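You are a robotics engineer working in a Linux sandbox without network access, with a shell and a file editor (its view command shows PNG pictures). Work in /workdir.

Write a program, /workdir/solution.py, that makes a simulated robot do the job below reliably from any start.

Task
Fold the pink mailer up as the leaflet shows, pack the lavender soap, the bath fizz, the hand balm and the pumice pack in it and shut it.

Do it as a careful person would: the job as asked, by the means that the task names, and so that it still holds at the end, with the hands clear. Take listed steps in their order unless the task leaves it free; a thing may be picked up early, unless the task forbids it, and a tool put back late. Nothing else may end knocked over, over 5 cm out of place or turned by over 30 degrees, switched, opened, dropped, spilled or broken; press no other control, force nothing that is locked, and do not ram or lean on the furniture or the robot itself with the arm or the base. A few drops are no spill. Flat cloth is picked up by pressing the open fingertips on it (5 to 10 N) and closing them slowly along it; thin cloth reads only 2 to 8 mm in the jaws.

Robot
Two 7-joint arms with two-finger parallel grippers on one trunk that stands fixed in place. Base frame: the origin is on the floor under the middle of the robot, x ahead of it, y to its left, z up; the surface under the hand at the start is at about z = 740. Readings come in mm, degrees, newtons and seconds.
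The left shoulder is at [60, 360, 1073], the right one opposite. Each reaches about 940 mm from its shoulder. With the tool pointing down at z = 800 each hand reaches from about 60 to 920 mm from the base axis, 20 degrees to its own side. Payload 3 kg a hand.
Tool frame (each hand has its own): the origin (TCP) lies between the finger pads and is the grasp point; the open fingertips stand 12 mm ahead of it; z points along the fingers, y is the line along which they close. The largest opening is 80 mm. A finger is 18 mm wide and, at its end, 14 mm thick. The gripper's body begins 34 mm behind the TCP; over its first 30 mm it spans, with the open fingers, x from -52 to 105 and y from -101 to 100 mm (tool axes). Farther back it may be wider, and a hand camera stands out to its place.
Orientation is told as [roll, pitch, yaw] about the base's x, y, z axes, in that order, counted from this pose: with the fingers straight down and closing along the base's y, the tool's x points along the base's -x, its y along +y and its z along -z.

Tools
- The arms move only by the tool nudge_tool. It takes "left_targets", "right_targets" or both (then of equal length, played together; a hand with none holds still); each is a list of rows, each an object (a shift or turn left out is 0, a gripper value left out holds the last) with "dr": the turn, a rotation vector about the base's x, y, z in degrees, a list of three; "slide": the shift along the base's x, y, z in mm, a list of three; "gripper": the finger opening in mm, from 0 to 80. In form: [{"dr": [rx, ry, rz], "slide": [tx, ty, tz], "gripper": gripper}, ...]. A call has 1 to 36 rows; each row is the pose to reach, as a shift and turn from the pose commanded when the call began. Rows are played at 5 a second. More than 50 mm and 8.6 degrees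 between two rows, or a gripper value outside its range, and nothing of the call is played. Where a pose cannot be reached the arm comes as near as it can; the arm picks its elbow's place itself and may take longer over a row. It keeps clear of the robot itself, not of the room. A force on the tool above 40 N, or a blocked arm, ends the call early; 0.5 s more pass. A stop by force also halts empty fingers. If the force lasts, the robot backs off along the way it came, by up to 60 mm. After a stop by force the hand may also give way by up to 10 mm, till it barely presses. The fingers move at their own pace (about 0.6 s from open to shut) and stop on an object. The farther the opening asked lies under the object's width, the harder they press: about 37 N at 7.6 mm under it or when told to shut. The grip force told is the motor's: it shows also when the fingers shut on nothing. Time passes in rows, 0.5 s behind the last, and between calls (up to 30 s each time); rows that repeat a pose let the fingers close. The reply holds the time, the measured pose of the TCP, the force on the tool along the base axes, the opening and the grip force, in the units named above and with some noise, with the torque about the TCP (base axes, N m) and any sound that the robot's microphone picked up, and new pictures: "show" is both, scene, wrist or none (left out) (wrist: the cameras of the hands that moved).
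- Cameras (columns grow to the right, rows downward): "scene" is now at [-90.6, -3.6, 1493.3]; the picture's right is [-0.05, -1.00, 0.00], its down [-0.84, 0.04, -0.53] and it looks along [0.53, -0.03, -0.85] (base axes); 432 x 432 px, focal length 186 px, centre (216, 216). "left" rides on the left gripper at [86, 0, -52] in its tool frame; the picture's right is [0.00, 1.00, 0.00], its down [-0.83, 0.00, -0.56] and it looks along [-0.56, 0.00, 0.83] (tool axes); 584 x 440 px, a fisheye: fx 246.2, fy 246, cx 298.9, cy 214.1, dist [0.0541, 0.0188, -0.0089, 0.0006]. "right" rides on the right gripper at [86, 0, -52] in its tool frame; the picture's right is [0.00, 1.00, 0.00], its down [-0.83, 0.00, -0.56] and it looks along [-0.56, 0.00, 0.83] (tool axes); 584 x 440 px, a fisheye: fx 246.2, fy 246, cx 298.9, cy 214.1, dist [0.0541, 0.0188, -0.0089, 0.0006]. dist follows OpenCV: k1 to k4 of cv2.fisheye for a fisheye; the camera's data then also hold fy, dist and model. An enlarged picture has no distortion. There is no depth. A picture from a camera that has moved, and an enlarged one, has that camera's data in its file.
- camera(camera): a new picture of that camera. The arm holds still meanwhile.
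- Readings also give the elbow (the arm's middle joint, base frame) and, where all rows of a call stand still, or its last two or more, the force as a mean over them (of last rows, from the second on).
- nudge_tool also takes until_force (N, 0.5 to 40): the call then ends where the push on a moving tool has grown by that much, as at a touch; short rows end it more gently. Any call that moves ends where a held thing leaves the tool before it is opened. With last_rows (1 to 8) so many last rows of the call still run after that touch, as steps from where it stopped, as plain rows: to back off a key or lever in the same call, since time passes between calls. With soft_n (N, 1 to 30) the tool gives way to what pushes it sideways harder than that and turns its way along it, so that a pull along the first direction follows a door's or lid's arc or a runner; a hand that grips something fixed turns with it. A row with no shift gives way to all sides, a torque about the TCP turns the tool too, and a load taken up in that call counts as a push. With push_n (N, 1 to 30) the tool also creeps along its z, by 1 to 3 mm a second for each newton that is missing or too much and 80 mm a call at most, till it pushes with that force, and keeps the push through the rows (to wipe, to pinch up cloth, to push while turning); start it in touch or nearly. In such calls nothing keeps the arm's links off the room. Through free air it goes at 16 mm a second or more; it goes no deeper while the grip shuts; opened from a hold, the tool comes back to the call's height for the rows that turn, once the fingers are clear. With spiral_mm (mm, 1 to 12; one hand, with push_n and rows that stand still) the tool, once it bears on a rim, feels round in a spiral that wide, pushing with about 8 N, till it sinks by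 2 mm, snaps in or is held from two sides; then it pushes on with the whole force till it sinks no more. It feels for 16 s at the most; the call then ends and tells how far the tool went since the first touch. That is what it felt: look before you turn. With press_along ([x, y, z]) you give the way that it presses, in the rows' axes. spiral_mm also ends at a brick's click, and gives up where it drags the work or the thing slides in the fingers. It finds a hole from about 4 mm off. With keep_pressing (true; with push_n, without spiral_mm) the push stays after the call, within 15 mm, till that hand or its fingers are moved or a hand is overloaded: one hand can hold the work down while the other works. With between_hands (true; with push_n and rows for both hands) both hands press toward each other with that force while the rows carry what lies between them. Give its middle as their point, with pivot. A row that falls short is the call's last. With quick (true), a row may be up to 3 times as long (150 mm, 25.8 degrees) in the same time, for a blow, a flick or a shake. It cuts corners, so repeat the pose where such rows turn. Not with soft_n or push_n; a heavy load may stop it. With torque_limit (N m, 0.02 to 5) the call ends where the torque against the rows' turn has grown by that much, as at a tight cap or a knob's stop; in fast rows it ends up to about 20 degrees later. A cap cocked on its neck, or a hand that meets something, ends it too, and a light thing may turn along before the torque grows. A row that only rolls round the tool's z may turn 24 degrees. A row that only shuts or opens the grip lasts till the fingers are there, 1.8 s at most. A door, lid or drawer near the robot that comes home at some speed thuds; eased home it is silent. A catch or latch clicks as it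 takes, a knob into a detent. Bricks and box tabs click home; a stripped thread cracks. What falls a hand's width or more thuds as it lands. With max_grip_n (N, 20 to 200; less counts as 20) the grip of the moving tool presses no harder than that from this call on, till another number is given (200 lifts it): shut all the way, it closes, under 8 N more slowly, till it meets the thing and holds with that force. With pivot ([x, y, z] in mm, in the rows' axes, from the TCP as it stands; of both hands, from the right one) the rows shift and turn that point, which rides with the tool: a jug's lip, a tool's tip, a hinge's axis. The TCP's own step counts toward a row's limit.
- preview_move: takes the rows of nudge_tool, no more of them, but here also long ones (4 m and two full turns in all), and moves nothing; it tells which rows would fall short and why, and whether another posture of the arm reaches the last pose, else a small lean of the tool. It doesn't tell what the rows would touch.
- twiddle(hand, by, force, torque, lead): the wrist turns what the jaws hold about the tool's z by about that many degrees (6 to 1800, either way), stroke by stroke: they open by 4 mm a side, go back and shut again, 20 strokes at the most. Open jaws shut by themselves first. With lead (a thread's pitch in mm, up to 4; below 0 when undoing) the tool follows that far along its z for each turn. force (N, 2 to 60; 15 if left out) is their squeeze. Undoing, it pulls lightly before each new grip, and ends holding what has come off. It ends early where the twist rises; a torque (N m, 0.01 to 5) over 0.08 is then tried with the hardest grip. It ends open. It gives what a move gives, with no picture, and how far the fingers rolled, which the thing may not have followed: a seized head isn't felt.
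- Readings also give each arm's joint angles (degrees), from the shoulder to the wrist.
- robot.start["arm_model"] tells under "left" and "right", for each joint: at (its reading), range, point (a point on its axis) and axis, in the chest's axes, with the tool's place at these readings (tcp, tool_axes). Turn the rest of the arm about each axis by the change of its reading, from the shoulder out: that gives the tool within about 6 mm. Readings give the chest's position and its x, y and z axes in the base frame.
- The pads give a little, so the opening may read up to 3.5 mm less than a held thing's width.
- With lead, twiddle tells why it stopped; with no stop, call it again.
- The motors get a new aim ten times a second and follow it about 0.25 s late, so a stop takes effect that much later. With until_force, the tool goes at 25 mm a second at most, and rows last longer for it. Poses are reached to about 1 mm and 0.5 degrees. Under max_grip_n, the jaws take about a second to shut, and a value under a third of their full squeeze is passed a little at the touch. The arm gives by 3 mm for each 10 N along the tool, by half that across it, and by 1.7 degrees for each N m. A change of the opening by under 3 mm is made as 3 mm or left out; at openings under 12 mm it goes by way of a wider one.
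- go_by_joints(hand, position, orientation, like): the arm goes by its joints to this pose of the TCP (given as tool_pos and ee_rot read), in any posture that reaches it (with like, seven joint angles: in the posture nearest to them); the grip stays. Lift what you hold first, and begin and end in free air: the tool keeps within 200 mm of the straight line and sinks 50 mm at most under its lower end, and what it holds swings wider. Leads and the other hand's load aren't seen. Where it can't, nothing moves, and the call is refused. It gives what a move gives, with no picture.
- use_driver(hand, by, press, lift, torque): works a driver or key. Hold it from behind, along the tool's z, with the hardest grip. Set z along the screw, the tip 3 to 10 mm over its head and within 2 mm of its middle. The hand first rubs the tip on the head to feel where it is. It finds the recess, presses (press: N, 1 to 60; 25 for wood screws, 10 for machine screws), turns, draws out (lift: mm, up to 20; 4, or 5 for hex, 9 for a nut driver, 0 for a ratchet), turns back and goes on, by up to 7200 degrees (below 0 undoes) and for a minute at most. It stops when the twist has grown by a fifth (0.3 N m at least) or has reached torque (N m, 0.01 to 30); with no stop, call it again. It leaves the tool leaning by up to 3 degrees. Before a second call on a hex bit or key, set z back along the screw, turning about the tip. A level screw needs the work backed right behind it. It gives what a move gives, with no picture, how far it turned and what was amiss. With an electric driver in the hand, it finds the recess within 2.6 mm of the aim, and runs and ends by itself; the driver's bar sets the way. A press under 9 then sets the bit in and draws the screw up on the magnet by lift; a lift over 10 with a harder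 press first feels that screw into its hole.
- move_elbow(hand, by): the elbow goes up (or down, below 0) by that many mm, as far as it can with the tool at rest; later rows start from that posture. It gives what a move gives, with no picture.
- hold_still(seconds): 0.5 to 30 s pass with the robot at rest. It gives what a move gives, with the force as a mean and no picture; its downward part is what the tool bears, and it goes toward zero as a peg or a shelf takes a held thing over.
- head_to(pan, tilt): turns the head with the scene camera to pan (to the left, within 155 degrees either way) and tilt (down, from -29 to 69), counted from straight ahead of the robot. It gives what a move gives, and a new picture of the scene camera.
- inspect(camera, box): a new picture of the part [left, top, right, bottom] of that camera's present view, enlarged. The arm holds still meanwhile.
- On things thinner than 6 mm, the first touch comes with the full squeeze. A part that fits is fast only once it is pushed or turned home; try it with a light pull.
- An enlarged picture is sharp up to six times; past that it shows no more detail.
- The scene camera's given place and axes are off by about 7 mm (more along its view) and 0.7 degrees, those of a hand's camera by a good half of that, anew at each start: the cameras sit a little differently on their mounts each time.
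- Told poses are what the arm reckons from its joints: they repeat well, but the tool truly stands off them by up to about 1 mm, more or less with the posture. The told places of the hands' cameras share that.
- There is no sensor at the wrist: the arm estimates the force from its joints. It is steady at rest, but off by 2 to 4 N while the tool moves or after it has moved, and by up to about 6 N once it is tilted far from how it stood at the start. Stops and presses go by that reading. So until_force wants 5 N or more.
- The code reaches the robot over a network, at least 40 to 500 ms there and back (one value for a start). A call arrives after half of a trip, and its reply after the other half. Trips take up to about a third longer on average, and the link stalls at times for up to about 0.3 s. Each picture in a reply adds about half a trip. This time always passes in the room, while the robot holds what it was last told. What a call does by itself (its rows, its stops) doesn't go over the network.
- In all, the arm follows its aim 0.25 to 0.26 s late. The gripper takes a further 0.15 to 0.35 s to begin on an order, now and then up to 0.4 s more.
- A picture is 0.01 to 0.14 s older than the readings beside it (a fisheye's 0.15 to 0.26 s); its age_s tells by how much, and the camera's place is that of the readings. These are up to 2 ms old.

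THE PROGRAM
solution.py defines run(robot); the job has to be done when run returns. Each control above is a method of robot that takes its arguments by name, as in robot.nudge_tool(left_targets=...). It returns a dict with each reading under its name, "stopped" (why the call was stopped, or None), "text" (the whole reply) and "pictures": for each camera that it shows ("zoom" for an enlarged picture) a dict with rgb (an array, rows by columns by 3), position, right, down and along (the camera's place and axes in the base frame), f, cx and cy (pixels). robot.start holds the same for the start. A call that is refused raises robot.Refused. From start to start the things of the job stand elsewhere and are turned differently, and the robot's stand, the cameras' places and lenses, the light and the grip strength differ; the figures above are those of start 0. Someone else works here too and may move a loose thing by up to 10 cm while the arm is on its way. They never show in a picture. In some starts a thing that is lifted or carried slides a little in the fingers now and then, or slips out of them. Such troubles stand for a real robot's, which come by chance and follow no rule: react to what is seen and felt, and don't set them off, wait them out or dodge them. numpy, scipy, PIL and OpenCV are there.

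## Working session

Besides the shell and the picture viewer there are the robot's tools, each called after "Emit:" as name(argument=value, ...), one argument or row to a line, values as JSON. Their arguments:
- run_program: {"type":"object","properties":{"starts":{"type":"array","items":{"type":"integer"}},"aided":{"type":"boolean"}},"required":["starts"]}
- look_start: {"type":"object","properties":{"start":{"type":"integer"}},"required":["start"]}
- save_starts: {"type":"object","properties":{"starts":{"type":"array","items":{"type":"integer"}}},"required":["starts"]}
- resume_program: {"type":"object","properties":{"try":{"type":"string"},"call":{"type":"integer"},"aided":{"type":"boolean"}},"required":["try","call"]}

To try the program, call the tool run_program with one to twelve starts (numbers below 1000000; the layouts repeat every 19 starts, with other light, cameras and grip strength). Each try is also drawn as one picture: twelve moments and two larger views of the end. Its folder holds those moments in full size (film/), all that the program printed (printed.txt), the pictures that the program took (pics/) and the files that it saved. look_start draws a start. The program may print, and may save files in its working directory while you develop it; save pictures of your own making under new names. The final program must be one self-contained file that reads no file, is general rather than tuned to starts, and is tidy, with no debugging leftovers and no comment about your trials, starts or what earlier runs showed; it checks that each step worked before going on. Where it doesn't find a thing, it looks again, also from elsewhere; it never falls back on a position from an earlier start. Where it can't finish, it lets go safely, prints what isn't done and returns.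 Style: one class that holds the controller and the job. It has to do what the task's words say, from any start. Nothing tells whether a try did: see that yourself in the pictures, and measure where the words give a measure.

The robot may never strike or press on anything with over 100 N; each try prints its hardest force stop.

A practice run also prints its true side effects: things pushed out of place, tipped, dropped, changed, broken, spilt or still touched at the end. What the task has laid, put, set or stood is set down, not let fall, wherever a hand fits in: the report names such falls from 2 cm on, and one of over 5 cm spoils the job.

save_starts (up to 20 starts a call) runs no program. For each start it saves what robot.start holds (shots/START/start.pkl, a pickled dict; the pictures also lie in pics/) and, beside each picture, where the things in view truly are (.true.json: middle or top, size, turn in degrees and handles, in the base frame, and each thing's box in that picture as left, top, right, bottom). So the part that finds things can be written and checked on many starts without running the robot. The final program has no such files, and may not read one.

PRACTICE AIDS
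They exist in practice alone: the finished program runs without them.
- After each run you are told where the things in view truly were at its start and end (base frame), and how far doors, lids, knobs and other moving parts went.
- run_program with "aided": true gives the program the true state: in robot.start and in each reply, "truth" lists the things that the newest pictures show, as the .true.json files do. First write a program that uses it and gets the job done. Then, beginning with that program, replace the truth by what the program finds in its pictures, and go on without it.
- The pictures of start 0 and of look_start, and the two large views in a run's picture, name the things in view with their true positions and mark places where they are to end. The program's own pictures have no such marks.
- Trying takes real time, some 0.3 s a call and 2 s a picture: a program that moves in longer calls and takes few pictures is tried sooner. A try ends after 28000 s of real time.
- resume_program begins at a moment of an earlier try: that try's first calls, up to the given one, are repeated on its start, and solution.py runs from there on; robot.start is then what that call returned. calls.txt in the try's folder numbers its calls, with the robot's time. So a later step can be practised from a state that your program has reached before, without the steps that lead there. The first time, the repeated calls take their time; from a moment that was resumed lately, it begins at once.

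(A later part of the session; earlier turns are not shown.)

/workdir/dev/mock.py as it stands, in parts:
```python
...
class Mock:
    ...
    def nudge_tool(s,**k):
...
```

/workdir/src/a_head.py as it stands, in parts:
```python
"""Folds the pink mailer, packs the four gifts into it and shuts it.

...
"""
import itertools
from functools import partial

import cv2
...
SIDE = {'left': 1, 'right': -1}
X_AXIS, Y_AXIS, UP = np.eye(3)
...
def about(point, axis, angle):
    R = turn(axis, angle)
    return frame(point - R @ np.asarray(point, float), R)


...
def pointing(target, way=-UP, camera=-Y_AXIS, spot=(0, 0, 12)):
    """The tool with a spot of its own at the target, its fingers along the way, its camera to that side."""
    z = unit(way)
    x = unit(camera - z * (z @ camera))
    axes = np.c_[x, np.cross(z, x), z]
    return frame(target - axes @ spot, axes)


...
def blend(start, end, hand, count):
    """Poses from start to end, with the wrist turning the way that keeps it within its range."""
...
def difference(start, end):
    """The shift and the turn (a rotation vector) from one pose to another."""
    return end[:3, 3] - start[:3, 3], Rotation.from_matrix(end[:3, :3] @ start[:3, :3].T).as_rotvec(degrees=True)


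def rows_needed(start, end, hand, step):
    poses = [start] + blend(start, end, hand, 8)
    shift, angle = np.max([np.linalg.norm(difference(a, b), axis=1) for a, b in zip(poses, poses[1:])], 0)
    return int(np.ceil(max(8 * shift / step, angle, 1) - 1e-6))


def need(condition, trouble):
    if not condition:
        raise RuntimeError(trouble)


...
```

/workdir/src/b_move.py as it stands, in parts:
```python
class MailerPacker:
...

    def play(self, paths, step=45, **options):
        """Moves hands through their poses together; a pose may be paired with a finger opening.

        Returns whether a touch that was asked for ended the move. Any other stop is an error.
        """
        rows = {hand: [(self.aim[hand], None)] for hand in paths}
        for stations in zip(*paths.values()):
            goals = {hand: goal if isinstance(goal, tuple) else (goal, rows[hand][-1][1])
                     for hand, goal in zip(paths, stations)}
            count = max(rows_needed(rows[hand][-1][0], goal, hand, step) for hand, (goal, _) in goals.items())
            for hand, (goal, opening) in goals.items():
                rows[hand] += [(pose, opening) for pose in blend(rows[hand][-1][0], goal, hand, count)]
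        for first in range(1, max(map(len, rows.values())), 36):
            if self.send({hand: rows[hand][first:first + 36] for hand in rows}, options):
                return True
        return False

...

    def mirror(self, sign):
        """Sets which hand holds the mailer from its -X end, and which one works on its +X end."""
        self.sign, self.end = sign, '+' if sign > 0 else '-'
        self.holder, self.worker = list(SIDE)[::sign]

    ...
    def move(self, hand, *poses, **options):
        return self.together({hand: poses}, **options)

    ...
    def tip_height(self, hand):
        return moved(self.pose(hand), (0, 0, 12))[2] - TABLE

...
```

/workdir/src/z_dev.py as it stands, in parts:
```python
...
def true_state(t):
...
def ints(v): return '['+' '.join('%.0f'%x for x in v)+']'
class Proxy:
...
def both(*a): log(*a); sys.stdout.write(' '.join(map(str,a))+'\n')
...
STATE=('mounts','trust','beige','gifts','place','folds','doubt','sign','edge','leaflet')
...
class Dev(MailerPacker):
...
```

View /workdir/runs/061_start8/film.png

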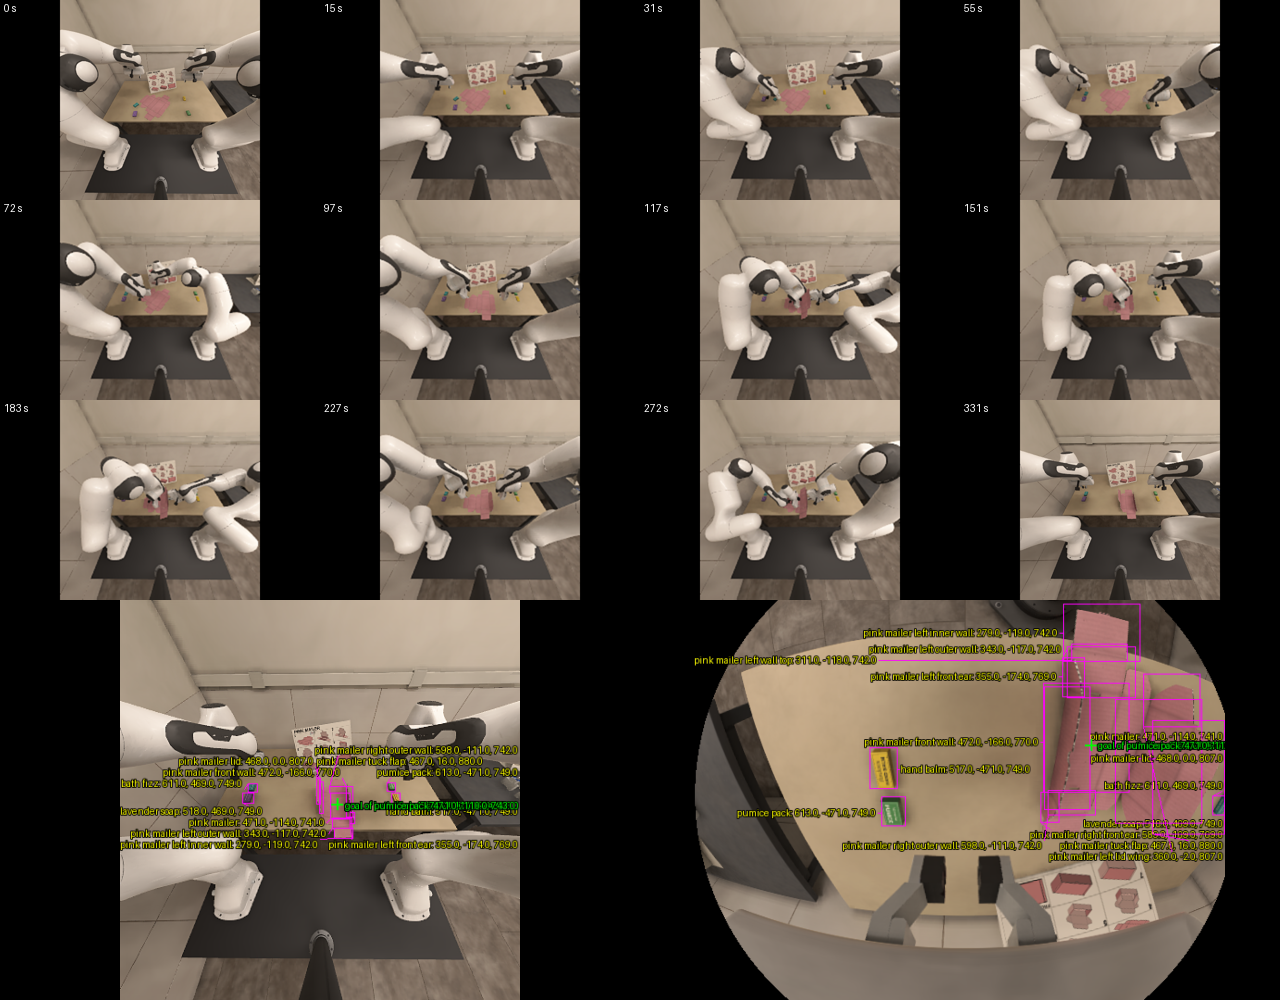

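```bash
cd /workdir/runs; for s in 4 1 2 5 13; do echo "--- $s"; sed -n '/^== 5/,/^!!\|^== 6/p' 061_start$s/log.txt | sed 's/(the readings.*//; s/RuntimeError.*//' | sed -n '/take_lid/,$p' | grep -v "fold_back_ear:95[5-9]\|home:\|tidied"| cut -c1-175 | sed 's/ t[0-9]* / /' > /tmp/x.txt; if [ $s = 4 ]; then cat /tmp/x.txt; else sed -n '/^# f.. fold_back_ear/,$p' /tmp/x.txt; fi; done
```

```text
--- 4
127 take_lid:968 R[-71 85 139.2] F[-0 3 4] w56 box[-1 -0 0 -0] fe-=85 
128 take_lid:969 R[-71 85 139.4] F[-0 3 4] w3 box[-1 -1 1 -0] fe-=85 
129 first_side:1028 R[-71 58 143.2] F[2 1 11] w3 box[-1 -1 1 -0] fe-=85 
# f10 first_side:1031 ok=1 seen 0.76 n366 cpu0.3 at[468 2 -90] err[0.5 0.6 -0.1] fr=84/?(0.8) ba=88/?(0.0) li=-1/-2(0.1) fe-=86/85(0.7)
137 fold_back_ear:960 L[121 24 25.4] F[0 -0 0] w80 box[-2 -2 1 -0] be-=148 fe-=85 ba=87 
139 fold_back_ear:962 L[198 10 99.6] F[-0 0 -0] w80 box[-1 -1 0 -0] be-=84 fe-=85 
# f11 fold_back_ear:964 ok=1 seen 0.81 n358 cpu0.4 at[467 2 -90] err[0.0 0.4 -0.1] fr=84/?(0.9) ba=86/?(0.6) li=0/-1(0.1) fe-=87/85(0.5) be-=84/84(0.6)
143 lift_side:983 R[-109 58 160.6] F[0 4 3] w3 L[251 -10 44.0] F[-2 0 -0] w0 box[-4 -3 41 -0] ba=86 ou+=3 
144 lift_side:984 L[207 -10 43.6] F[-1 1 -0] w0 box[-6 -3 41 -0] fe-=85 ba=85 be-=84 
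145 lift_side:985 R[-69 60 142.7] F[-1 4 8] w3 L[189 -10 57.2] F[0 -0 -0] w0 box[0 -4 1 -1] in-=9 to-=10 ou-=32 fe-=85 be-=84 
146 lift_side:987 L[122 -10 92.0] F[2 -0 1] w49 box[0 -5 1 -1] in-=12 to-=16 fe-=92 
147 lift_side:988 L[80 -10 46.8] F[1 0 3] w50 box[-0 -5 0 -1] in-=22 be-=94 fr=84 
148 first_side:1034 R[-70 44 143.1] F[1 4 4] w3 box[-0 -5 0 -0] in-=20 li=7 fr=84 
149 latch_side:996 L[88 -10 22.4] F[-1 -0 2] w27 box[-1 -4 0 -0] in-=63 to-=95 li=7 fr=85 
150 latch_side:997 L[95 -10 17.9] F[-3 0 2] w9 box[0 -4 1 -0] in-=108 to-=72 li=7 fr=85 
151 latch_side:1000 L[95 -10 17.8] F[3 -5 23] w9 box[0 -4 0 -0] in-=108 to-=73 li=7 fr=85 
152 latch_side:1001 L[95 -10 17.9] F[1 0 0] w16 box[-1 -5 1 -0] in-=104 to-=75 li=7 fr=85 
153 latch_side:1002 L[95 -9 14.7] F[0 -1 16] w16 box[-1 -5 0 -0] li=6 fr=88 NOTE heard: click
154 latch_side:1006 L[100 -26 110.1] F[-0 1 0] w30 box[-1 -5 1 -0] li=7 
155 free_lid:972 R[-71 52 143.0] F[1 2 2] w3 box[-1 -4 1 -0]  
156 free_lid:973 R[-71 52 143.0] F[1 3 2] w56 box[-1 -4 0 -0]  
157 free_lid:974 R[-189 -53 193.7] F[3 3 2] w56 box[-1 -4 0 -0] fr=88 ba=88 
# f12 check_side:1016 ok=1 seen 0.86 n511 cpu0.2 at[464 2 -90] err[1.1 0.9 0.0] fr=87/?(0.8) ba=88/?(0.0) li=2/?(0.3)
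== 6 fold up the second side call 163 t=296
--- 1
# f13 fold_back_ear:964 ok=1 seen 0.73 n379 cpu0.3 at[468 3 -90] err[1.2 1.0 0.1] fr=87/?(0.8) ba=87/?(0.7) li=0/-1(0.1) fe-=23/84(0.2) be-=86/85(0.7)
164 lift_side:983 R[-109 58 160.3] F[-0 4 2] w3 L[250 -10 44.0] F[0 2 1] w0 box[-5 -5 40 0] ba=85 ou+=3 fe+=-10 
165 lift_side:984 L[206 -10 43.4] F[2 2 2] w0 box[-5 -6 40 0] fe-=84 be-=85 ba=85 
166 lift_side:985 R[-70 59 143.6] F[0 3 11] w3 L[188 -10 57.1] F[2 -1 1] w0 box[1 -6 1 0] in-=9 to-=10 ou-=33 li=4 fe-=84 be-=85 
167 lift_side:987 L[122 -10 91.9] F[3 -2 0] w50 box[0 -6 1 0] in-=12 to-=17 li=4 
168 lift_side:988 L[80 -10 46.3] F[2 -0 2] w50 box[-1 -7 1 0] to-=86 in-=27 li=4 fr=86 
169 first_side:1034 R[-70 45 143.7] F[3 1 7] w3 box[0 -7 0 0] in-=22 li=10 fr=86 
170 latch_side:996 L[87 -10 22.1] F[-1 -0 2] w27 box[-1 -6 1 0] in-=64 to-=93 li=10 fr=86 
171 latch_side:997 L[94 -9 17.4] F[-0 0 1] w9 box[-1 -6 1 0] in-=111 to-=69 li=10 fr=86 
172 latch_side:1000 L[94 -9 17.3] F[4 -3 21] w9 box[-1 -6 0 0] in-=110 to-=70 li=10 fr=86 
173 latch_side:1001 L[94 -9 17.7] F[-2 1 2] w16 box[0 -5 1 0] in-=104 to-=71 li=10 fr=86 
174 latch_side:1002 L[94 -9 16.7] F[1 -2 21] w16 box[0 -5 0 0] in-=102 to-=72 li=10 fr=86 
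175 latch_side:1005 L[95 -10 17.8] F[1 1 1] w9 box[0 -5 1 0] in-=110 to-=70 li=9 fr=86 
176 latch_side:1000 L[95 -9 17.2] F[6 -4 20] w9 box[0 -5 0 0] in-=110 to-=70 li=9 fr=86 
177 latch_side:1001 L[95 -10 17.3] F[2 -1 1] w16 box[0 -5 1 0] in-=109 to-=70 li=9 fr=86 
178 latch_side:1002 L[95 -9 16.8] F[6 -6 22] w16 box[0 -5 0 0] in-=109 to-=70 li=9 fr=86 
179 latch_side:1005 L[95 -10 17.7] F[1 1 -0] w9 box[0 -6 1 0] in-=111 to-=69 li=9 fr=86 
180 latch_side:1000 L[95 -10 17.0] F[6 -3 20] w9 box[0 -6 0 0] in-=111 to-=69 li=9 fr=86 
181 latch_side:1001 L[95 -10 17.2] F[1 -1 -0] w16 box[0 -6 1 0] in-=104 to-=71 li=9 fr=86 
182 latch_side:1002 L[95 -10 16.8] F[5 -4 22] w16 box[0 -6 0 0] in-=104 to-=71 li=9 fr=86 
183 latch_side:1005 L[95 -9 17.5] F[3 -1 -1] w9 box[-1 -6 1 0] in-=111 to-=70 li=9 fr=86 
184 latch_side:1000 L[95 -9 17.0] F[6 -4 21] w9 box[-0 -5 0 0] in-=110 to-=70 li=9 fr=86 
185 latch_side:1001 L[95 -9 17.0] F[3 1 2] w16 box[0 -6 1 0] in-=109 to-=70 li=9 fr=86 
186 latch_side:1002 L[94 -9 16.8] F[6 -5 22] w16 box[0 -6 0 0] in-=109 to-=70 li=9 fr=86 
187 latch_side:1005 L[95 -10 17.6] F[2 0 0] w9 box[-1 -6 1 0] in-=111 to-=69 li=9 fr=86 
188 latch_side:1006 L[101 -25 109.6] F[3 3 0] w30 box[0 -6 1 0] in-=66 to-=51 li=10 fe-=84 ou-=52 be-=85 
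189 free_lid:972 R[-71 51 143.8] F[0 2 3] w3 box[-1 -7 1 0] in-=66 to-=51 li=4 fe-=84 ou-=52 be-=85 
190 free_lid:973 R[-71 52 143.6] F[0 1 2] w55 box[-1 -7 0 0] in-=66 to-=51 li=4 fe-=84 ou-=52 be-=85 
191 free_lid:974 R[-189 -54 193.7] F[0 -0 -1] w55 box[-1 -7 0 0] in-=66 to-=51 fe-=84 ou-=52 be-=85 li=4 fr=86 ba=81 
# f14 check_side:1016 ok=1 seen 0.59 n532 cpu0.2 at[465 3 -90] err[4.0 0.8 -0.3] fr=84/?(0.5) ba=82/?(0.4) li=4/?(0.4)
!! FAILED fold up the first side 
--- 2
# f13 fold_back_ear:964 ok=1 seen 0.78 n361 cpu0.4 at[467 -2 271] err[1.3 -1.1 0.1] fr=87/?(0.8) ba=84/?(0.7) li=2/3(0.1) fe-=87/85(0.5) be-=86/85(0.6)
173 lift_side:983 R[-111 61 161.1] F[-3 -2 -0] w3 L[250 -10 43.9] F[-2 -0 1] w0 box[-3 -4 42 1] li=3 ba=83 ou+=3 fe+=-14 
174 lift_side:984 L[206 -10 43.6] F[-0 -2 3] w0 box[-3 -4 42 0] li=3 fe-=85 be-=85 ba=82 
175 lift_side:985 R[-71 62 144.0] F[-5 -1 7] w3 L[188 -10 56.6] F[1 0 3] w0 box[2 -5 2 0] in-=8 to-=9 ou-=34 li=6 fe-=85 be-=85 
176 lift_side:987 L[122 -10 92.1] F[4 -1 -0] w50 box[1 -7 1 0] in-=12 to-=18 li=7 
177 lift_side:988 L[80 -10 47.3] F[1 1 2] w50 box[1 -7 0 0] in-=54 to-=61 li=6 fr=87 
178 first_side:1034 R[-72 46 144.3] F[-4 -1 6] w3 box[1 -7 0 0] in-=54 to-=61 li=11 fr=87 
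179 latch_side:996 L[87 -10 22.6] F[-1 -0 -1] w27 box[0 -7 1 0] in-=70 to-=86 li=11 fr=87 NOTE stopped in row 5 (left hand): the held thing left the tool; the commanded p
    q [-10 33 38 135 -49 26 70] [-39 29 63 137 70 25 -140]
!! FAILED fold up the first side 
--- 5
# f12 fold_back_ear:964 ok=1 seen 0.82 n361 cpu0.4 at[474 -0 -89] err[-0.4 -1.2 0.2] fr=84/?(0.9) ba=91/?(0.7) li=-5/-6(0.1) fe+=85/84(0.5) be+=85/84(0.7)
147 lift_side:983 L[-110 54 162.1] F[1 -5 -1] w3 R[250 -10 43.7] F[-1 0 2] w0 box[-5 -2 41 -0] li=-6 ba=92 ou-=3 
148 lift_side:984 R[206 -10 44.0] F[0 -0 -1] w0 box[-5 -2 41 -1] li=-6 fe+=84 be+=84 ba=92 
149 lift_side:985 L[-72 56 144.4] F[-3 -5 6] w3 R[189 -10 56.9] F[2 -0 2] w0 box[0 -3 1 -0] in+=9 to+=10 ou+=33 li=-5 fe+=84 be+=85 
150 lift_side:987 R[121 -10 91.8] F[2 1 1] w49 box[-0 -3 1 -1] in+=12 to+=17 li=-5 
151 lift_side:988 R[80 -10 46.8] F[1 -1 3] w50 box[-1 -3 0 -1] in+=20 li=-5 fr=84 
152 first_side:1034 L[-73 45 144.7] F[-1 -4 5] w3 box[-1 -2 0 -1] in+=20 fr=84 
153 latch_side:996 R[87 -10 22.5] F[-1 -2 -0] w27 box[-1 -0 0 -0] in+=61 to+=96 fr=85 
154 latch_side:997 R[95 -10 18.5] F[-2 -1 2] w9 box[-0 0 1 -0] in+=109 to+=71 fr=85 
155 latch_side:1000 R[95 -10 18.4] F[3 -7 23] w9 box[-0 0 0 -0] in+=109 to+=71 fr=85 
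156 latch_side:1001 R[95 -10 18.5] F[-1 -1 -0] w16 box[0 0 1 -0] in+=109 to+=70 fr=85 
157 latch_side:1002 R[94 -9 16.8] F[1 -5 20] w16 box[0 1 0 -0] in+=109 to+=70 fr=85 
158 latch_side:1005 R[95 -10 17.7] F[-1 -1 0] w9 box[-0 1 1 -0] in+=110 to+=70 fr=85 
159 latch_side:1000 R[95 -9 17.1] F[2 -6 17] w9 box[-0 1 0 0] in+=110 to+=70 fr=85 
160 latch_side:1001 R[95 -9 17.1] F[-1 -2 -1] w16 box[-0 1 1 0] in+=109 to+=70 fr=85 
161 latch_side:1002 R[94 -9 16.9] F[2 -5 20] w16 box[-0 1 0 0] in+=109 to+=70 fr=85 
162 latch_side:1005 R[95 -10 17.8] F[-2 -2 -2] w9 box[0 1 1 -0] in+=111 to+=69 li=3 fr=85 
163 latch_side:1000 R[95 -10 17.0] F[2 -9 20] w9 box[-0 2 0 0] in+=110 to+=70 li=3 fr=85 
164 latch_side:1001 R[95 -10 17.0] F[-2 -3 -1] w16 box[-0 2 1 0] in+=108 to+=70 fr=85 
165 latch_side:1002 R[95 -9 16.8] F[1 -9 20] w16 box[-0 2 0 0] in+=107 to+=70 li=3 fr=85 
166 latch_side:1005 R[95 -10 17.7] F[-2 -2 -3] w9 box[0 2 1 -0] in+=111 to+=69 li=3 fr=85 
167 latch_side:1000 R[95 -9 17.1] F[1 -6 14] w9 box[-0 2 0 0] in+=111 to+=69 li=3 fr=85 
168 latch_side:1001 R[95 -10 17.1] F[-2 -2 -2] w16 box[-0 2 1 0] in+=105 to+=70 li=3 fr=85 
169 latch_side:1002 R[95 -9 16.8] F[2 -8 20] w16 box[-0 2 0 0] in+=104 to+=71 fr=85 
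170 latch_side:1005 R[95 -10 18.0] F[-2 -1 -0] w9 box[0 2 1 -0] in+=112 to+=68 fr=85 
171 latch_side:1006 R[100 -25 110.6] F[0 -1 0] w30 box[1 1 1 0] in+=66 to+=51 fe+=85 ou+=51 
172 free_lid:972 L[-73 53 144.2] F[-1 -5 -2] w3 box[-0 1 1 0] in+=66 to+=51 fe+=85 ou+=51 be+=87 
173 free_lid:973 L[-73 53 144.2] F[-1 -5 -2] w56 box[-0 1 0 0] in+=66 to+=51 fe+=85 ou+=51 be+=84 
174 free_lid:974 L[-191 -51 194.7] F[-1 -1 -1] w56 box[-1 1 0 1] in+=66 to+=51 fe+=84 ou+=51 be+=84 fr=85 ba=81 
# f13 check_side:1016 ok=0 seen 0.44 n538 cpu0.2 at[474 -0 -89] err[-0.4 -1.2 -0.9] fr=88/?(0.1) ba=90/?(0.0) li=-2/?(0.3) HELPED
!! FAILED fold up the first side 
--- 13
# f11 fold_back_ear:964 ok=1 seen 0.79 n369 cpu0.4 at[525 2 -90] err[-0.7 -1.2 0.1] fr=82/?(0.9) ba=92/?(0.4) li=-5/-6(0.2) fe-=84/86(0.7) be-=85/85(0.7)
132 lift_side:983 R[-106 55 159.8] F[-1 2 -2] w3 L[250 -11 44.0] F[-1 -0 1] w0 box[-3 -1 41 -0] li=-5 ba=91 ou+=3 
133 lift_side:984 L[206 -10 44.1] F[-1 -0 0] w0 box[-3 -2 41 -0] li=-5 fe-=86 be-=85 ba=91 
134 lift_side:985 R[-67 56 141.9] F[-0 3 4] w3 L[189 -11 56.9] F[1 -0 -0] w0 box[3 -2 1 -1] in-=8 to-=9 ou-=34 li=-5 fe-=86 be-=85 
135 lift_side:987 L[122 -11 91.6] F[5 -0 0] w50 box[3 -2 1 -1] in-=13 to-=20 li=-5 
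136 lift_side:988 L[80 -10 46.6] F[1 0 4] w50 box[2 -2 0 -1] in-=25 to-=87 li=-5 fr=83 
137 first_side:1034 R[-68 44 142.0] F[1 2 4] w3 box[2 -2 0 -0] in-=24 fr=83 
138 latch_side:996 L[88 -11 22.6] F[-1 -1 2] w27 box[1 -0 1 -0] in-=66 fr=84 NOTE stopped in row 5 (left hand): the held thing left the tool; the commanded pose is now th
    q [7 31 20 129 -26 24 50] [-13 25 35 126 74 37 -139]
!! FAILED fold up the first side 
```

```bash
cd /workdir/runs; for s in 4 10 16; do echo "--- $s"; grep "latch_side:\(99[67]\|100[0-5]\)" 061_start$s/log.txt | sed 's/(the readings.*//; s/RuntimeError.*//; s/ t[0-9]* latch_side//' | cut -c1-120; done; grep -n "tab\|slot" ../dev/job.py | head; ls ../pics | head -30
```

```text
--- 4
149:996 L[88 -10 22.4] F[-1 -0 2] w27 box[-1 -4 0 -0] in-=63 to-=95 li=7 fr=85 
150:997 L[95 -10 17.9] F[-3 0 2] w9 box[0 -4 1 -0] in-=108 to-=72 li=7 fr=85 
151:1000 L[95 -10 17.8] F[3 -5 23] w9 box[0 -4 0 -0] in-=108 to-=73 li=7 fr=85 
152:1001 L[95 -10 17.9] F[1 0 0] w16 box[-1 -5 1 -0] in-=104 to-=75 li=7 fr=85 
153:1002 L[95 -9 14.7] F[0 -1 16] w16 box[-1 -5 0 -0] li=6 fr=88 NOTE heard: click
187:996 R[87 -9 22.7] F[-2 2 4] w26 box[0 -2 1 -0] in+=56 to+=99 fr=88 
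188:997 R[95 -10 18.6] F[-1 1 6] w9 box[-0 -2 1 -0] in+=108 to+=72 fr=88 
189:1000 R[95 -9 18.4] F[1 -3 24] w9 box[-0 -2 1 -0] in+=108 to+=73 fr=88 
190:1001 R[96 -9 18.3] F[0 1 1] w16 box[-0 -2 1 -0] in+=102 to+=77 fr=88 
191:1002 R[94 -9 14.5] F[0 -0 16] w16 box[-0 -2 1 -0] fr=87 NOTE heard: click
--- 10
174:996 L[88 -10 22.2] F[-2 -1 3] w27 box[-1 -0 0 -0] in-=60 to-=98 fr=85 
175:997 L[94 -9 19.3] F[0 -3 8] w12 box[1 -0 0 0] in-=105 to-=69 li=3 fr=86 
176:1000 L[95 -9 18.3] F[4 -6 25] w10 box[-0 -0 0 0] in-=102 to-=78 li=3 fr=86 
177:1001 L[95 -9 18.3] F[-1 -1 0] w16 box[-0 0 1 0] in-=100 to-=79 li=3 fr=86 
178:1002 L[94 -9 14.7] F[0 -3 17] w16 box[-0 0 0 0] li=3 fr=88 NOTE heard: click
212:996 R[87 -10 22.0] F[-1 -0 3] w27 box[0 -1 1 -0] in+=56 to+=99 fr=88 
213:997 R[93 -10 19.9] F[-4 -2 7] w16 box[1 -1 0 -1] in+=96 to+=75 fr=87 
214:1000 R[94 -10 18.2] F[1 -3 21] w10 box[-0 -2 1 -0] in+=100 to+=80 fr=88 NOTE heard: click
215:1001 R[94 -10 18.2] F[-2 -0 -2] w16 box[-0 -1 2 -0] in+=99 to+=81 fr=89 
216:1002 R[94 -8 14.7] F[-1 -0 14] w16 box[-0 -2 1 -0] fr=88 
--- 16
149:996 L[87 -10 22.1] F[-1 0 2] w26 box[-0 -2 0 -1] in-=62 to-=96 li=4 fr=85 
150:997 L[95 -10 17.9] F[-1 1 1] w9 box[0 -1 1 -1] in-=109 to-=72 li=3 fr=85 
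151:1000 L[95 -10 17.8] F[4 -5 25] w9 box[0 -1 0 -1] in-=108 to-=72 li=3 fr=85 
152:1001 L[95 -10 17.9] F[0 0 1] w16 box[1 -0 1 -1] in-=104 to-=76 li=3 fr=85 
153:1002 L[94 -10 14.9] F[2 -2 16] w16 box[1 0 0 -1] li=3 fr=88 NOTE heard: click
187:996 R[87 -10 21.6] F[-1 -0 0] w27 box[-0 -2 1 -0] in+=58 to+=99 fr=88 
188:997 R[95 -10 18.9] F[-2 0 2] w9 box[-0 -2 1 -0] in+=109 to+=71 fr=87 
189:1000 R[95 -10 18.8] F[4 -6 24] w9 box[-0 -2 1 -0] in+=108 to+=72 fr=87 
190:1001 R[95 -10 18.7] F[0 -1 -1] w16 box[-1 -2 1 0] in+=103 to+=76 fr=88 
191:1002 R[94 -10 14.6] F[0 -2 13] w16 box[-1 -2 1 0] fr=88 NOTE heard: click
51:        table=(np.hypot(c[...,0],c[...,1])<.09)&(c[...,2]>-.45); white=(c[...,0]<.06)&(c[...,1]>.07)&(c[...,1]<.35)&(c[...,2]>-.25)
52:        s.edge=xs[np.argmax(np.convolve(table[:,50:-50].mean(1)>.3,np.ones(8),'valid')==8)]
55:            M=cv2.getRotationMatrix2D((150,160),a,1); w,t,ok=(cv2.blur(cv2.warpAffine(k.astype(np.float32),M,k.shape[::-1]),b) for k,b in ((white,(101,5)),(table,(101,5)),(np.outer((xs>s.edge+330)&(xs<s.edge+680),abs(ys)<250),(1,1))))
a.png
hands.png
leaf.png
rect.png
sheet.png
survey.png
top.png
top_s.png
```

```bash
cd /workdir; cat > exp.sh <<'EOF'
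# sh exp.sh RUNDIR sKK expfile : solution = sources + dev tail + experiment with the state of that step
cat src/a_head.py src/b_move.py src/c_see.py src/d_job.py src/z_dev.py > solution.py
echo "STATE0='$(base64 -w0 runs/$1/$2.pkl)'" >> solution.py
cat >> solution.py <<'EOP'
def setup(robot):
    p=Proxy(robot); s=Dev(p); st=pickle.loads(base64.b64decode(STATE0)); s.__dict__.update({k:st[k] for k in STATE}); s.mirror(s.sign)
    p.truth={x['name'].replace('pink mailer ',''):x for x in robot.start.get('truth',[])}
    return s
EOP
cat $3 >> solution.py
EOF
cat > dev/e1.py <<'EOF'
def run(robot):
    s=setup(robot); s.place=np.array([474,0,-89.]); hand=s.worker
    def astride(x, z, gap=0): return pointing((x, -10, z)), gap
    def show(tag):
        _,f=true_state(s.robot.truth); e=s.end
        both(tag,'z%.1f'%s.tip_height(hand),'F',ints(s.reply[hand+'_wrist_force']),'w%.1f'%s.reply[hand+'_width'],'out %.1f top %.1f in %.1f sum %.1f'%(f['outer'+e],f['top'+e],f['inner'+e],f['outer'+e]+f['top'+e]+f['inner'+e]),s.clicks)
    s.move(hand, astride(93, 15, 26), astride(93.5, 15.5, 18), step=3, max_grip_n=200); show('18')
    s.move(hand, *[astride(94, 13, 18)]*2, step=2.5); show('press')
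    s.move(hand, *[astride(94.5, 13, 14)]*3, step=2.5); show('14')
    s.move(hand, *[astride(95, 13, 0)]*3, step=2.5); show('0')
    s.move(hand, *[astride(95, 10, 0)]*2, step=2.5); show('0 press')
    s.move(hand, *[astride(95, 10, 16)] * 3); show('open')
    s.move(hand, *[astride(95, 9, 16)] * 2, step=2.5); show('press')
    s.move(hand, *[astride(95, 6, 16)] * 2, step=2.5); show('press more')
EOF
sh exp.sh 061_start5 s05 dev/e1.py
```

```text
(no output)
```

Emit:
resume_program(
  try="061_start5",
  call=153,
  aided=true,
)

```text
start 5: the program crashed; ended at 254 s after 3 calls; force stops 0; side effects: gift box lid is still touched; gift box flap is still touched; gift box left dust is still touched; gift box right inner is still touched; gift box right roll is still touched; picture: runs/062_start5/film.png
truly, at the start (base frame, mm): pink mailer middle [631.0, 36.0, 741.0], turned 66.0 degrees; lavender soap middle [552.0, 272.0, 749.0], turned -159.0 degrees; pink mailer inside top [627.0, 38.0, 743.0], turned 66.0 degrees; bath fizz middle [444.0, 354.0, 749.0], turned -60.0 degrees; hand balm middle [511.0, -295.0, 749.0], turned 135.0 degrees; pumice pack middle [424.0, -102.0, 749.0], turned 116.0 degrees; pink mailer left inner wall middle [552.0, -138.0, 741.0], turned to -0.0 degrees (shut 90.0, open 0.0); pink mailer right lid wing middle [530.0, 201.0, 741.0], turned to 0.0 degrees (shut 90.0, open 0.0); pink mailer left wall top middle [565.0, -109.0, 741.0], turned to -0.0 degrees (shut 90.0, open 0.0); pink mailer left outer wall middle [579.0, -80.0, 741.0], turned to -0.0 degrees (shut 90.0, open 0.0); pink mailer left back ear middle [511.0, -38.0, 741.0], turned to 0.0 degrees (shut 90.0, open 0.0); pink mailer tuck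 flap middle [417.0, 133.0, 741.0], turned to -0.0 degrees (shut 90.0, open 0.0); pink mailer right back ear middle [607.0, 176.0, 741.0], turned to 0.0 degrees (shut 90.0, open 0.0); pink mailer lid middle [486.0, 102.0, 741.0], turned to -0.0 degrees (shut 90.0, open 0.0); pink mailer left front ear middle [655.0, -103.0, 741.0], turned to -0.0 degrees (shut 90.0, open 0.0); pink mailer left lid wing middle [441.0, 3.0, 741.0], turned to 0.0 degrees (shut 90.0, open 0.0)
truly, at the end (base frame, mm): pink mailer middle [475.0, 0.0, 742.0], turned -89.0 degrees; lavender soap middle [616.0, 470.0, 749.0], turned -180.0 degrees; pink mailer inside top [479.0, 0.0, 743.0], turned -89.0 degrees; bath fizz middle [517.0, 470.0, 749.0], turned 0.0 degrees; hand balm middle [516.0, -470.0, 749.0], turned -180.0 degrees; pumice pack middle [611.0, -470.0, 749.0], turned -180.0 degrees; pink mailer right outer wall middle [476.0, -99.0, 771.0], turned to 89.7 degrees (shut 90.0, open 0.0); pink mailer right inner wall middle [476.0, -90.0, 774.0], turned to 106.2 degrees (shut 90.0, open 0.0); pink mailer right front ear middle [444.0, -96.0, 771.0], turned to 89.4 degrees (shut 90.0, open 0.0); pink mailer right wall top middle [476.0, -96.0, 801.0], turned to 69.6 degrees (shut 90.0, open 0.0); pink mailer right back ear middle [504.0, -95.0, 769.0], turned to 89.5 degrees (shut 90.0, open 0.0); pink mailer left lid wing middle [519.0, 108.0, 850.0], turned to 0.2 degrees (shut 90.0, open 0.0); pink mailer tuck flap middle [515.0, 0.0, 925.0], turned to 0.8 degrees (shut 90.0, open 0.0); pink mailer lid middle [521.0, 0.0, 850.0], turned to 2.3 degrees (shut 90.0, open 0.0); pink mailer right lid wing middle [523.0, -108.0, 850.0], turned to -1.3 degrees (shut 90.0, open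 0.0); pink mailer front wall middle [420.0, -1.0, 770.0], turned to 84.3 degrees (shut 90.0, open 0.0)
truly, parts that move: pink mailer left inner wall turns from 90 (shut) to 0 (open) degrees: -0 at the start, -0 to -0 on the way, 0 at the end; pink mailer right lid wing turns from 90 (shut) to 0 (open) degrees: 0 at the start, -4.8 to 0.1 on the way, -1.3 at the end; pink mailer left wall top turns from 90 (shut) to 0 (open) degrees: -0 at the start, -0 to -0 on the way, 0 at the end; pink mailer left outer wall turns from 90 (shut) to 0 (open) degrees: -0 at the start, -0 to 3.1 on the way, 2.8 at the end; pink mailer left back ear turns from 90 (shut) to 0 (open) degrees: 0 at the start, -10.3 to 0.5 on the way, -1.2 at the end; pink mailer tuck flap turns from 90 (shut) to 0 (open) degrees: -0 at the start, -0 to 1.7 on the way, 0.8 at the end; pink mailer right back ear turns from 90 (shut) to 0 (open) degrees: 0 at the start, -10.3 to 146.6 on the way, 89.5 at the end; pink mailer lid turns from 90 (shut) to 0 (open) degrees: -0 at the start, -25.2 to 9.3 on the way, 2.3 at the end
18 z17.5 F [0 3 4] w20.2 out 88.9 top 84.0 in 82.1 sum 255.0 0
press z17.5 F [1 3 12] w20.0 out 88.9 top 83.5 in 83.0 sum 255.4 0
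Traceback (most recent call last):
  File "solution.py", line 1285, in run
    s.move(hand, *[astride(94.5, 13, 14)]*3, step=2.5); show('14')
    ~~~~~~^^^^^^^^^^^^^^^^^^^^^^^^^^^^^^^^^^^^^^^^^^^^
  File "solution.py", line 358, in move
    return self.together({hand: poses}, **options)
           ~~~~~~~~~~~~~^^^^^^^^^^^^^^^^^^^^^^^^^^
  File "solution.py", line 351, in together
    return self.play({hand: [placed(pose) for pose in path] for hand, path in paths.items()}, **options)
           ~~~~~~~~~^^^^^^^^^^^^^^^^^^^^^^^^^^^^^^^^^^^^^^^^^^^^^^^^^^^^^^^^^^^^^^^^^^^^^^^^^^^^^^^^^^^^
  File "solution.py", line 309, in play
    if self.send({hand: rows[hand][first:first + 36] for hand in rows}, options):
       ~~~~~~~~~^^^^^^^^^^^^^^^^^^^^^^^^^^^^^^^^^^^^^^^^^^^^^^^^^^^^^^^^^^^^^^^^
  File "solution.py", line 1221, in send
    try: return super().send(rows,options)
                ~~~~~~~~~~~~^^^^^^^^^^^^^^
  File "solution.py", line 325, in send
    need('as was asked' in text, self.reply['stopped'] or 'a move ended early')
    ~~~~^^^^^^^^^^^^^^^^^^^^^^^^^^^^^^^^^^^^^^^^^^^^^^^^^^^^^^^^^^^^^^^^^^^^^^^
  File "solution.py", line 158, in need
    raise RuntimeError(trouble)
RuntimeError: stopped in row 3 (right hand): the held thing left the tool; the commanded pose is now the measured one
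```

```bash
cd /workdir; cp -r src dev/src_061; python3 - <<'EOF'
import re
p='src/b_move.py'; s=open(p).read()
old=s[s.index("    def play(self"):s.index("    def mirror(self")]
new='''    def play(self, paths, step=45, retries=2, **options):
        """Moves hands through their poses together; a pose may be paired with a finger opening.

        Returns whether a touch that was asked for ended the move. The move goes on after a passing
        jolt, and after a fold has given way between moving fingers. Any other stop is an error.
        """
        rows = {hand: [(self.aim[hand], None)] for hand in paths}
        for stations in zip(*paths.values()):
            goals = {hand: goal if isinstance(goal, tuple) else (goal, rows[hand][-1][1])
                     for hand, goal in zip(paths, stations)}
            count = max(rows_needed(rows[hand][-1][0], goal, hand, step) for hand, (goal, _) in goals.items())
            for hand, (goal, opening) in goals.items():
                rows[hand] += [(pose, opening) for pose in blend(rows[hand][-1][0], goal, hand, count)]
        idle = {hand: [aim] for hand, aim in self.aim.items() if hand not in paths}
        for first in range(1, max(map(len, rows.values())), 36):
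            stop = self.send({hand: rows[hand][first:first + 36] for hand in rows}, options)
            if stop:
                jolt = 'passed its limit' in stop and 'other arm' not in stop
                if 'as was asked' in stop or jolt and 'until_force' in options:
                    return True
                where = re.search(r'row (\\d+) \\((\\w+) hand', stop)
                need(where and retries, stop)
                rest = {hand: rows[hand][min(first + int(where[1]), len(rows[hand])) - 1:] for hand in rows}
                need(jolt or 'left the tool' in stop and where[2] in rest and rest[where[2]][0][1] is not None, stop)
                if idle:
                    self.play(idle, step=2, retries=0)
                return self.play(rest, step, retries - 1, **options)
        return False

    def send(self, rows, options):
        """Plays one call's rows, and returns why it was stopped, if it was."""
        targets = {hand + '_targets': [] for hand in rows}
        for hand in rows:
            for pose, opening in rows[hand]:
                slide, dr = np.round(difference(self.aim[hand], pose), 3).tolist()
                targets[hand + '_targets'].append(
                    dict(slide=slide, dr=dr, **({} if opening is None else {'gripper': float(opening)})))
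        self.reply = self.robot.nudge_tool(**targets, **options)
        text = self.reply['text']
        self.clicks += text.count('click')
        stops = [line for line in text.splitlines() if 'commanded pose' in line]
        if stops or self.reply['stopped']:
            self.aim = {hand: self.pose(hand) for hand in SIDE}
            return ' '.join(stops) or self.reply['stopped']
        short = [hand for hand in rows if hand + ' hand out of reach' in text]
        self.aim.update({hand: self.pose(hand) if hand in short else rows[hand][-1][0] for hand in rows})
        for hand in short:
            miss = np.linalg.norm(difference(self.aim[hand], rows[hand][-1][0]), axis=1)
            need(miss.max() < 8, f'the {hand} hand could not reach its pose')
        return None

'''
s=s.replace(old,new); open(p,'w').write(s)
p='src/a_head.py'; s=open(p).read(); s=s.replace("import itertools\n","import itertools\nimport re\n"); open(p,'w').write(s)
EOF
grep -rh "as was asked" runs/05[4-7]*/printed.txt runs/060*/printed.txt runs/0[0-4]*/printed.txt runs/061_start4/calls.txt 2>/dev/null | cut -c1-400 | sed 's/.*NOTE//' | sed 's/[0-9.]\+/N/g' | sort | uniq -c | sort -rn | head -5; sh exp.sh 061_start5 s05 dev/e1.py
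```

```text
      1 stopped in row N (right hand): the force on the tool changed by as much as was asked; the commanded pose now lies on the row's line, as far along as the tool got
      1   stopped: stopped in row N (right hand): the force on the tool changed by as much as was asked; the commanded pose now lies on the row's line, as far along as the tool got
      1   stopped: stopped in row N (left hand): the force on the tool changed by as much as was asked; the commanded pose now lies on the row's line, as far along as the tool got
      1   note: stops so far: N, the hardest at N N | stopped in row N (left hand): the force on the tool changed by as much as was asked; the commanded pose now lies on the row's line, as far along as the tool got
```

Emit:
resume_program(
  try="061_start5",
  call=153,
  aided=true,
)

```text
start 5: the program ran to its end; ended at 263 s after 10 calls; force stops 0; side effects: gift box lid is still touched; gift box flap is still touched; gift box left dust is still touched; gift box right inner is still touched; gift box right roll is still touched; picture: runs/063_start5/film.png
truly, at the start (base frame, mm): pink mailer middle [631.0, 36.0, 741.0], turned 66.0 degrees; lavender soap middle [552.0, 272.0, 749.0], turned -159.0 degrees; pink mailer inside top [627.0, 38.0, 743.0], turned 66.0 degrees; bath fizz middle [444.0, 354.0, 749.0], turned -60.0 degrees; hand balm middle [511.0, -295.0, 749.0], turned 135.0 degrees; pumice pack middle [424.0, -102.0, 749.0], turned 116.0 degrees; pink mailer left inner wall middle [552.0, -138.0, 741.0], turned to -0.0 degrees (shut 90.0, open 0.0); pink mailer right lid wing middle [530.0, 201.0, 741.0], turned to 0.0 degrees (shut 90.0, open 0.0); pink mailer left wall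 top middle [565.0, -109.0, 741.0], turned to -0.0 degrees (shut 90.0, open 0.0); pink mailer left outer wall middle [579.0, -80.0, 741.0], turned to -0.0 degrees (shut 90.0, open 0.0); pink mailer left back ear middle [511.0, -38.0, 741.0], turned to 0.0 degrees (shut 90.0, open 0.0); pink mailer tuck flap middle [417.0, 133.0, 741.0], turned to -0.0 degrees (shut 90.0, open 0.0); pink mailer right back ear middle [607.0, 176.0, 741.0], turned to 0.0 degrees (shut 90.0, open 0.0); pink mailer lid middle [486.0, 102.0, 741.0], turned to -0.0 degrees (shut 90.0, open 0.0); pink mailer left front ear middle [655.0, -103.0, 741.0], turned to -0.0 degrees (shut 90.0, open 0.0); pink mailer left lid wing middle [441.0, 3.0, 741.0], turned to 0.0 degrees (shut 90.0, open 0.0)
truly, at the end (base frame, mm): pink mailer middle [475.0, 1.0, 741.0], turned -89.0 degrees; lavender soap middle [616.0, 470.0, 749.0], turned -180.0 degrees; pink mailer inside top [479.0, 1.0, 743.0], turned -89.0 degrees; bath fizz middle [517.0, 470.0, 749.0], turned 0.0 degrees; hand balm middle [516.0, -470.0, 749.0], turned -180.0 degrees; pumice pack middle [611.0, -470.0, 749.0], turned -180.0 degrees; pink mailer right outer wall middle [477.0, -98.0, 771.0], turned to 89.5 degrees (shut 90.0, open 0.0); pink mailer right inner wall middle [476.0, -89.0, 774.0], turned to 102.7 degrees (shut 90.0, open 0.0); pink mailer right front ear middle [445.0, -95.0, 771.0], turned to 89.4 degrees (shut 90.0, open 0.0); pink mailer right wall top middle [477.0, -95.0, 801.0], turned to 71.6 degrees (shut 90.0, open 0.0); pink mailer right back ear middle [505.0, -94.0, 769.0], turned to 89.4 degrees (shut 90.0, open 0.0); pink mailer left lid wing middle [519.0, 109.0, 850.0], turned to 0.3 degrees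 (shut 90.0, open 0.0); pink mailer tuck flap middle [516.0, 1.0, 924.0], turned to 0.8 degrees (shut 90.0, open 0.0); pink mailer lid middle [521.0, 1.0, 849.0], turned to 2.4 degrees (shut 90.0, open 0.0); pink mailer front wall middle [420.0, 0.0, 770.0], turned to 84.3 degrees (shut 90.0, open 0.0); pink mailer back wall middle [526.0, 1.0, 771.0], turned to 91.4 degrees (shut 90.0, open 0.0)
truly, parts that move: pink mailer left inner wall turns from 90 (shut) to 0 (open) degrees: -0 at the start, -0 to -0 on the way, -0 at the end; pink mailer right lid wing turns from 90 (shut) to 0 (open) degrees: 0 at the start, -1.3 to 0 on the way, -1.3 at the end; pink mailer left wall top turns from 90 (shut) to 0 (open) degrees: -0 at the start, -0 to -0 on the way, -0 at the end; pink mailer left outer wall turns from 90 (shut) to 0 (open) degrees: -0 at the start, -0 to -0 on the way, -0 at the end; pink mailer left back ear turns from 90 (shut) to 0 (open) degrees: 0 at the start, 0 to 0 on the way, 0 at the end; pink mailer tuck flap turns from 90 (shut) to 0 (open) degrees: -0 at the start, -0 to 0.9 on the way, 0.8 at the end; pink mailer right back ear turns from 90 (shut) to 0 (open) degrees: 0 at the start, 0 to 89.6 on the way, 89.4 at the end; pink mailer lid turns from 90 (shut) to 0 (open) degrees: -0 at the start, -0 to 2.4 on the way, 2.4 at the end
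18 z17.5 F [0 3 4] w20.2 out 88.9 top 84.0 in 82.1 sum 255.0 0
press z17.5 F [1 3 12] w20.0 out 88.9 top 83.5 in 83.0 sum 255.4 0
14 z16.8 F [2 -2 10] w14.2 out 89.6 top 71.0 in 104.4 sum 265.0 0
0 z17.0 F [-0 -3 10] w9.2 out 89.9 top 69.9 in 110.2 sum 270.0 0
0 press z17.0 F [-2 -4 16] w9.2 out 89.9 top 69.8 in 110.3 sum 270.0 0
open z17.2 F [0 0 0] w16.4 out 89.5 top 70.9 in 103.5 sum 263.9 0
press z17.0 F [-3 -3 21] w16.0 out 89.5 top 71.8 in 102.5 sum 263.8 0
press more z17.0 F [-5 -4 29] w16.2 out 89.5 top 71.6 in 102.7 sum 263.8 0
```

```bash
cd /workdir; cat > dev/e1.py <<'EOF'
def run(robot):
    s=setup(robot); s.place=np.array([474,0,-89.]); hand=s.worker
    def astride(x, z, gap=0, tilt=0): return about((x,0,z+47),Y_AXIS,-tilt)@pointing((x, -10, z)), gap
    def show(tag):
        _,f=true_state(s.robot.truth); e=s.end
        both(tag,'z%.1f'%s.tip_height(hand),'F',ints(s.reply[hand+'_wrist_force']),'w%.1f'%s.reply[hand+'_width'],'out %.1f top %.1f in %.1f sum %.1f'%(f['outer'+e],f['top'+e],f['inner'+e],f['outer'+e]+f['top'+e]+f['inner'+e]),s.clicks)
    s.move(hand, astride(93, 15, 26), astride(93.5, 16, 14), astride(94, 16, 14), astride(94, 16, 14), step=3, max_grip_n=200); show('14')
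    s.move(hand, *[astride(94, 11, 14)]*2, step=2.5); show('press')
    for t in range(1,9):
        s.move(hand, astride(94, 11, 14, t-.5), astride(94, 11, 14, t)); show('tilt %d'%t)
    s.move(hand, *[astride(94, 7, 14, 6)] * 2, step=2); show('press more')
    s.move(hand, *[astride(94, 7, 14, 4)] * 2, step=2); show('press more')
EOF
sh exp.sh 061_start5 s05 dev/e1.py
```

```text
(no output)
```

Emit:
resume_program(
  try="061_start5",
  call=153,
  aided=true,
)

```text
start 5: the program ran to its end; ended at 262 s after 12 calls; force stops 0; side effects: gift box lid is still touched; gift box flap is still touched; gift box left dust is still touched; gift box right side is still touched; gift box right inner is still touched; gift box right roll is still touched; picture: runs/064_start5/film.png
truly, at the start (base frame, mm): pink mailer middle [631.0, 36.0, 741.0], turned 66.0 degrees; lavender soap middle [552.0, 272.0, 749.0], turned -159.0 degrees; pink mailer inside top [627.0, 38.0, 743.0], turned 66.0 degrees; bath fizz middle [444.0, 354.0, 749.0], turned -60.0 degrees; hand balm middle [511.0, -295.0, 749.0], turned 135.0 degrees; pumice pack middle [424.0, -102.0, 749.0], turned 116.0 degrees; pink mailer left inner wall middle [552.0, -138.0, 741.0], turned to -0.0 degrees (shut 90.0, open 0.0); pink mailer right lid wing middle [530.0, 201.0, 741.0], turned to 0.0 degrees (shut 90.0, open 0.0); pink mailer left wall top middle [565.0, -109.0, 741.0], turned to -0.0 degrees (shut 90.0, open 0.0); pink mailer left outer wall middle [579.0, -80.0, 741.0], turned to -0.0 degrees (shut 90.0, open 0.0); pink mailer left back ear middle [511.0, -38.0, 741.0], turned to 0.0 degrees (shut 90.0, open 0.0); pink mailer tuck flap middle [417.0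, 133.0, 741.0], turned to -0.0 degrees (shut 90.0, open 0.0); pink mailer right back ear middle [607.0, 176.0, 741.0], turned to 0.0 degrees (shut 90.0, open 0.0); pink mailer lid middle [486.0, 102.0, 741.0], turned to -0.0 degrees (shut 90.0, open 0.0); pink mailer left front ear middle [655.0, -103.0, 741.0], turned to -0.0 degrees (shut 90.0, open 0.0); pink mailer left lid wing middle [441.0, 3.0, 741.0], turned to 0.0 degrees (shut 90.0, open 0.0)
truly, at the end (base frame, mm): pink mailer middle [474.0, -1.0, 741.0], turned -89.0 degrees; lavender soap middle [616.0, 470.0, 749.0], turned -180.0 degrees; pink mailer inside top [478.0, -1.0, 743.0], turned -89.0 degrees; bath fizz middle [517.0, 470.0, 749.0], turned 0.0 degrees; hand balm middle [516.0, -470.0, 749.0], turned -180.0 degrees; pumice pack middle [611.0, -470.0, 749.0], turned -180.0 degrees; pink mailer right outer wall middle [476.0, -99.0, 771.0], turned to 89.5 degrees (shut 90.0, open 0.0); pink mailer right inner wall middle [476.0, -91.0, 774.0], turned to 103.9 degrees (shut 90.0, open 0.0); pink mailer right front ear middle [444.0, -97.0, 771.0], turned to 89.4 degrees (shut 90.0, open 0.0); pink mailer right wall top middle [476.0, -96.0, 801.0], turned to 71.3 degrees (shut 90.0, open 0.0); pink mailer right back ear middle [504.0, -95.0, 769.0], turned to 89.4 degrees (shut 90.0, open 0.0); pink mailer left lid wing middle [519.0, 108.0, 850.0], turned to 0.0 degrees (shut 90.0, open 0.0); pink mailer tuck flap middle [515.0, 0.0, 924.0], turned to 0.9 degrees (shut 90.0, open 0.0); pink mailer lid middle [521.0, 0.0, 849.0], turned to 2.5 degrees (shut 90.0, open 0.0); pink mailer front wall middle [420.0, -2.0, 770.0], turned to 84.3 degrees (shut 90.0, open 0.0); pink mailer back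 wall middle [525.0, 0.0, 771.0], turned to 91.3 degrees (shut 90.0, open 0.0)
truly, parts that move: pink mailer left inner wall turns from 90 (shut) to 0 (open) degrees: -0 at the start, -0 to -0 on the way, -0 at the end; pink mailer right lid wing turns from 90 (shut) to 0 (open) degrees: 0 at the start, -1.3 to 0 on the way, -1.3 at the end; pink mailer left wall top turns from 90 (shut) to 0 (open) degrees: -0 at the start, -0 to -0 on the way, -0 at the end; pink mailer left outer wall turns from 90 (shut) to 0 (open) degrees: -0 at the start, -0 to -0 on the way, -0 at the end; pink mailer left back ear turns from 90 (shut) to 0 (open) degrees: 0 at the start, 0 to 0 on the way, 0 at the end; pink mailer tuck flap turns from 90 (shut) to 0 (open) degrees: -0 at the start, -0 to 0.9 on the way, 0.9 at the end; pink mailer right back ear turns from 90 (shut) to 0 (open) degrees: 0 at the start, 0 to 90 on the way, 89.4 at the end; pink mailer lid turns from 90 (shut) to 0 (open) degrees: -0 at the start, -0 to 2.5 on the way, 2.5 at the end
14 z18.2 F [-1 2 8] w15.8 out 89.5 top 74.1 in 97.2 sum 260.8 0
press z16.7 F [-0 0 14] w15.8 out 89.8 top 73.2 in 98.3 sum 261.3 0
tilt 1 z16.8 F [-1 2 15] w15.7 out 90.1 top 72.5 in 99.1 sum 261.7 0
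tilt 2 z16.8 F [-1 4 15] w15.7 out 90.4 top 71.9 in 99.9 sum 262.2 0
tilt 3 z16.8 F [-1 4 14] w15.8 out 90.4 top 71.7 in 100.4 sum 262.5 0
tilt 4 z16.8 F [-2 7 14] w16.0 out 90.3 top 71.5 in 100.8 sum 262.6 0
tilt 5 z16.8 F [-2 7 14] w15.8 out 90.2 top 71.2 in 101.8 sum 263.2 0
tilt 6 z16.9 F [-1 7 14] w15.5 out 89.5 top 71.3 in 102.9 sum 263.7 0
tilt 7 z16.9 F [-1 9 13] w15.1 out 89.6 top 70.7 in 104.3 sum 264.6 0
tilt 8 z16.8 F [-0 8 14] w15.5 out 89.6 top 70.6 in 104.6 sum 264.8 0
press more z16.8 F [-4 4 26] w15.1 out 89.6 top 70.4 in 104.9 sum 264.9 0
press more z16.7 F [-5 2 25] w14.9 out 89.5 top 71.3 in 103.9 sum 264.7 0
```

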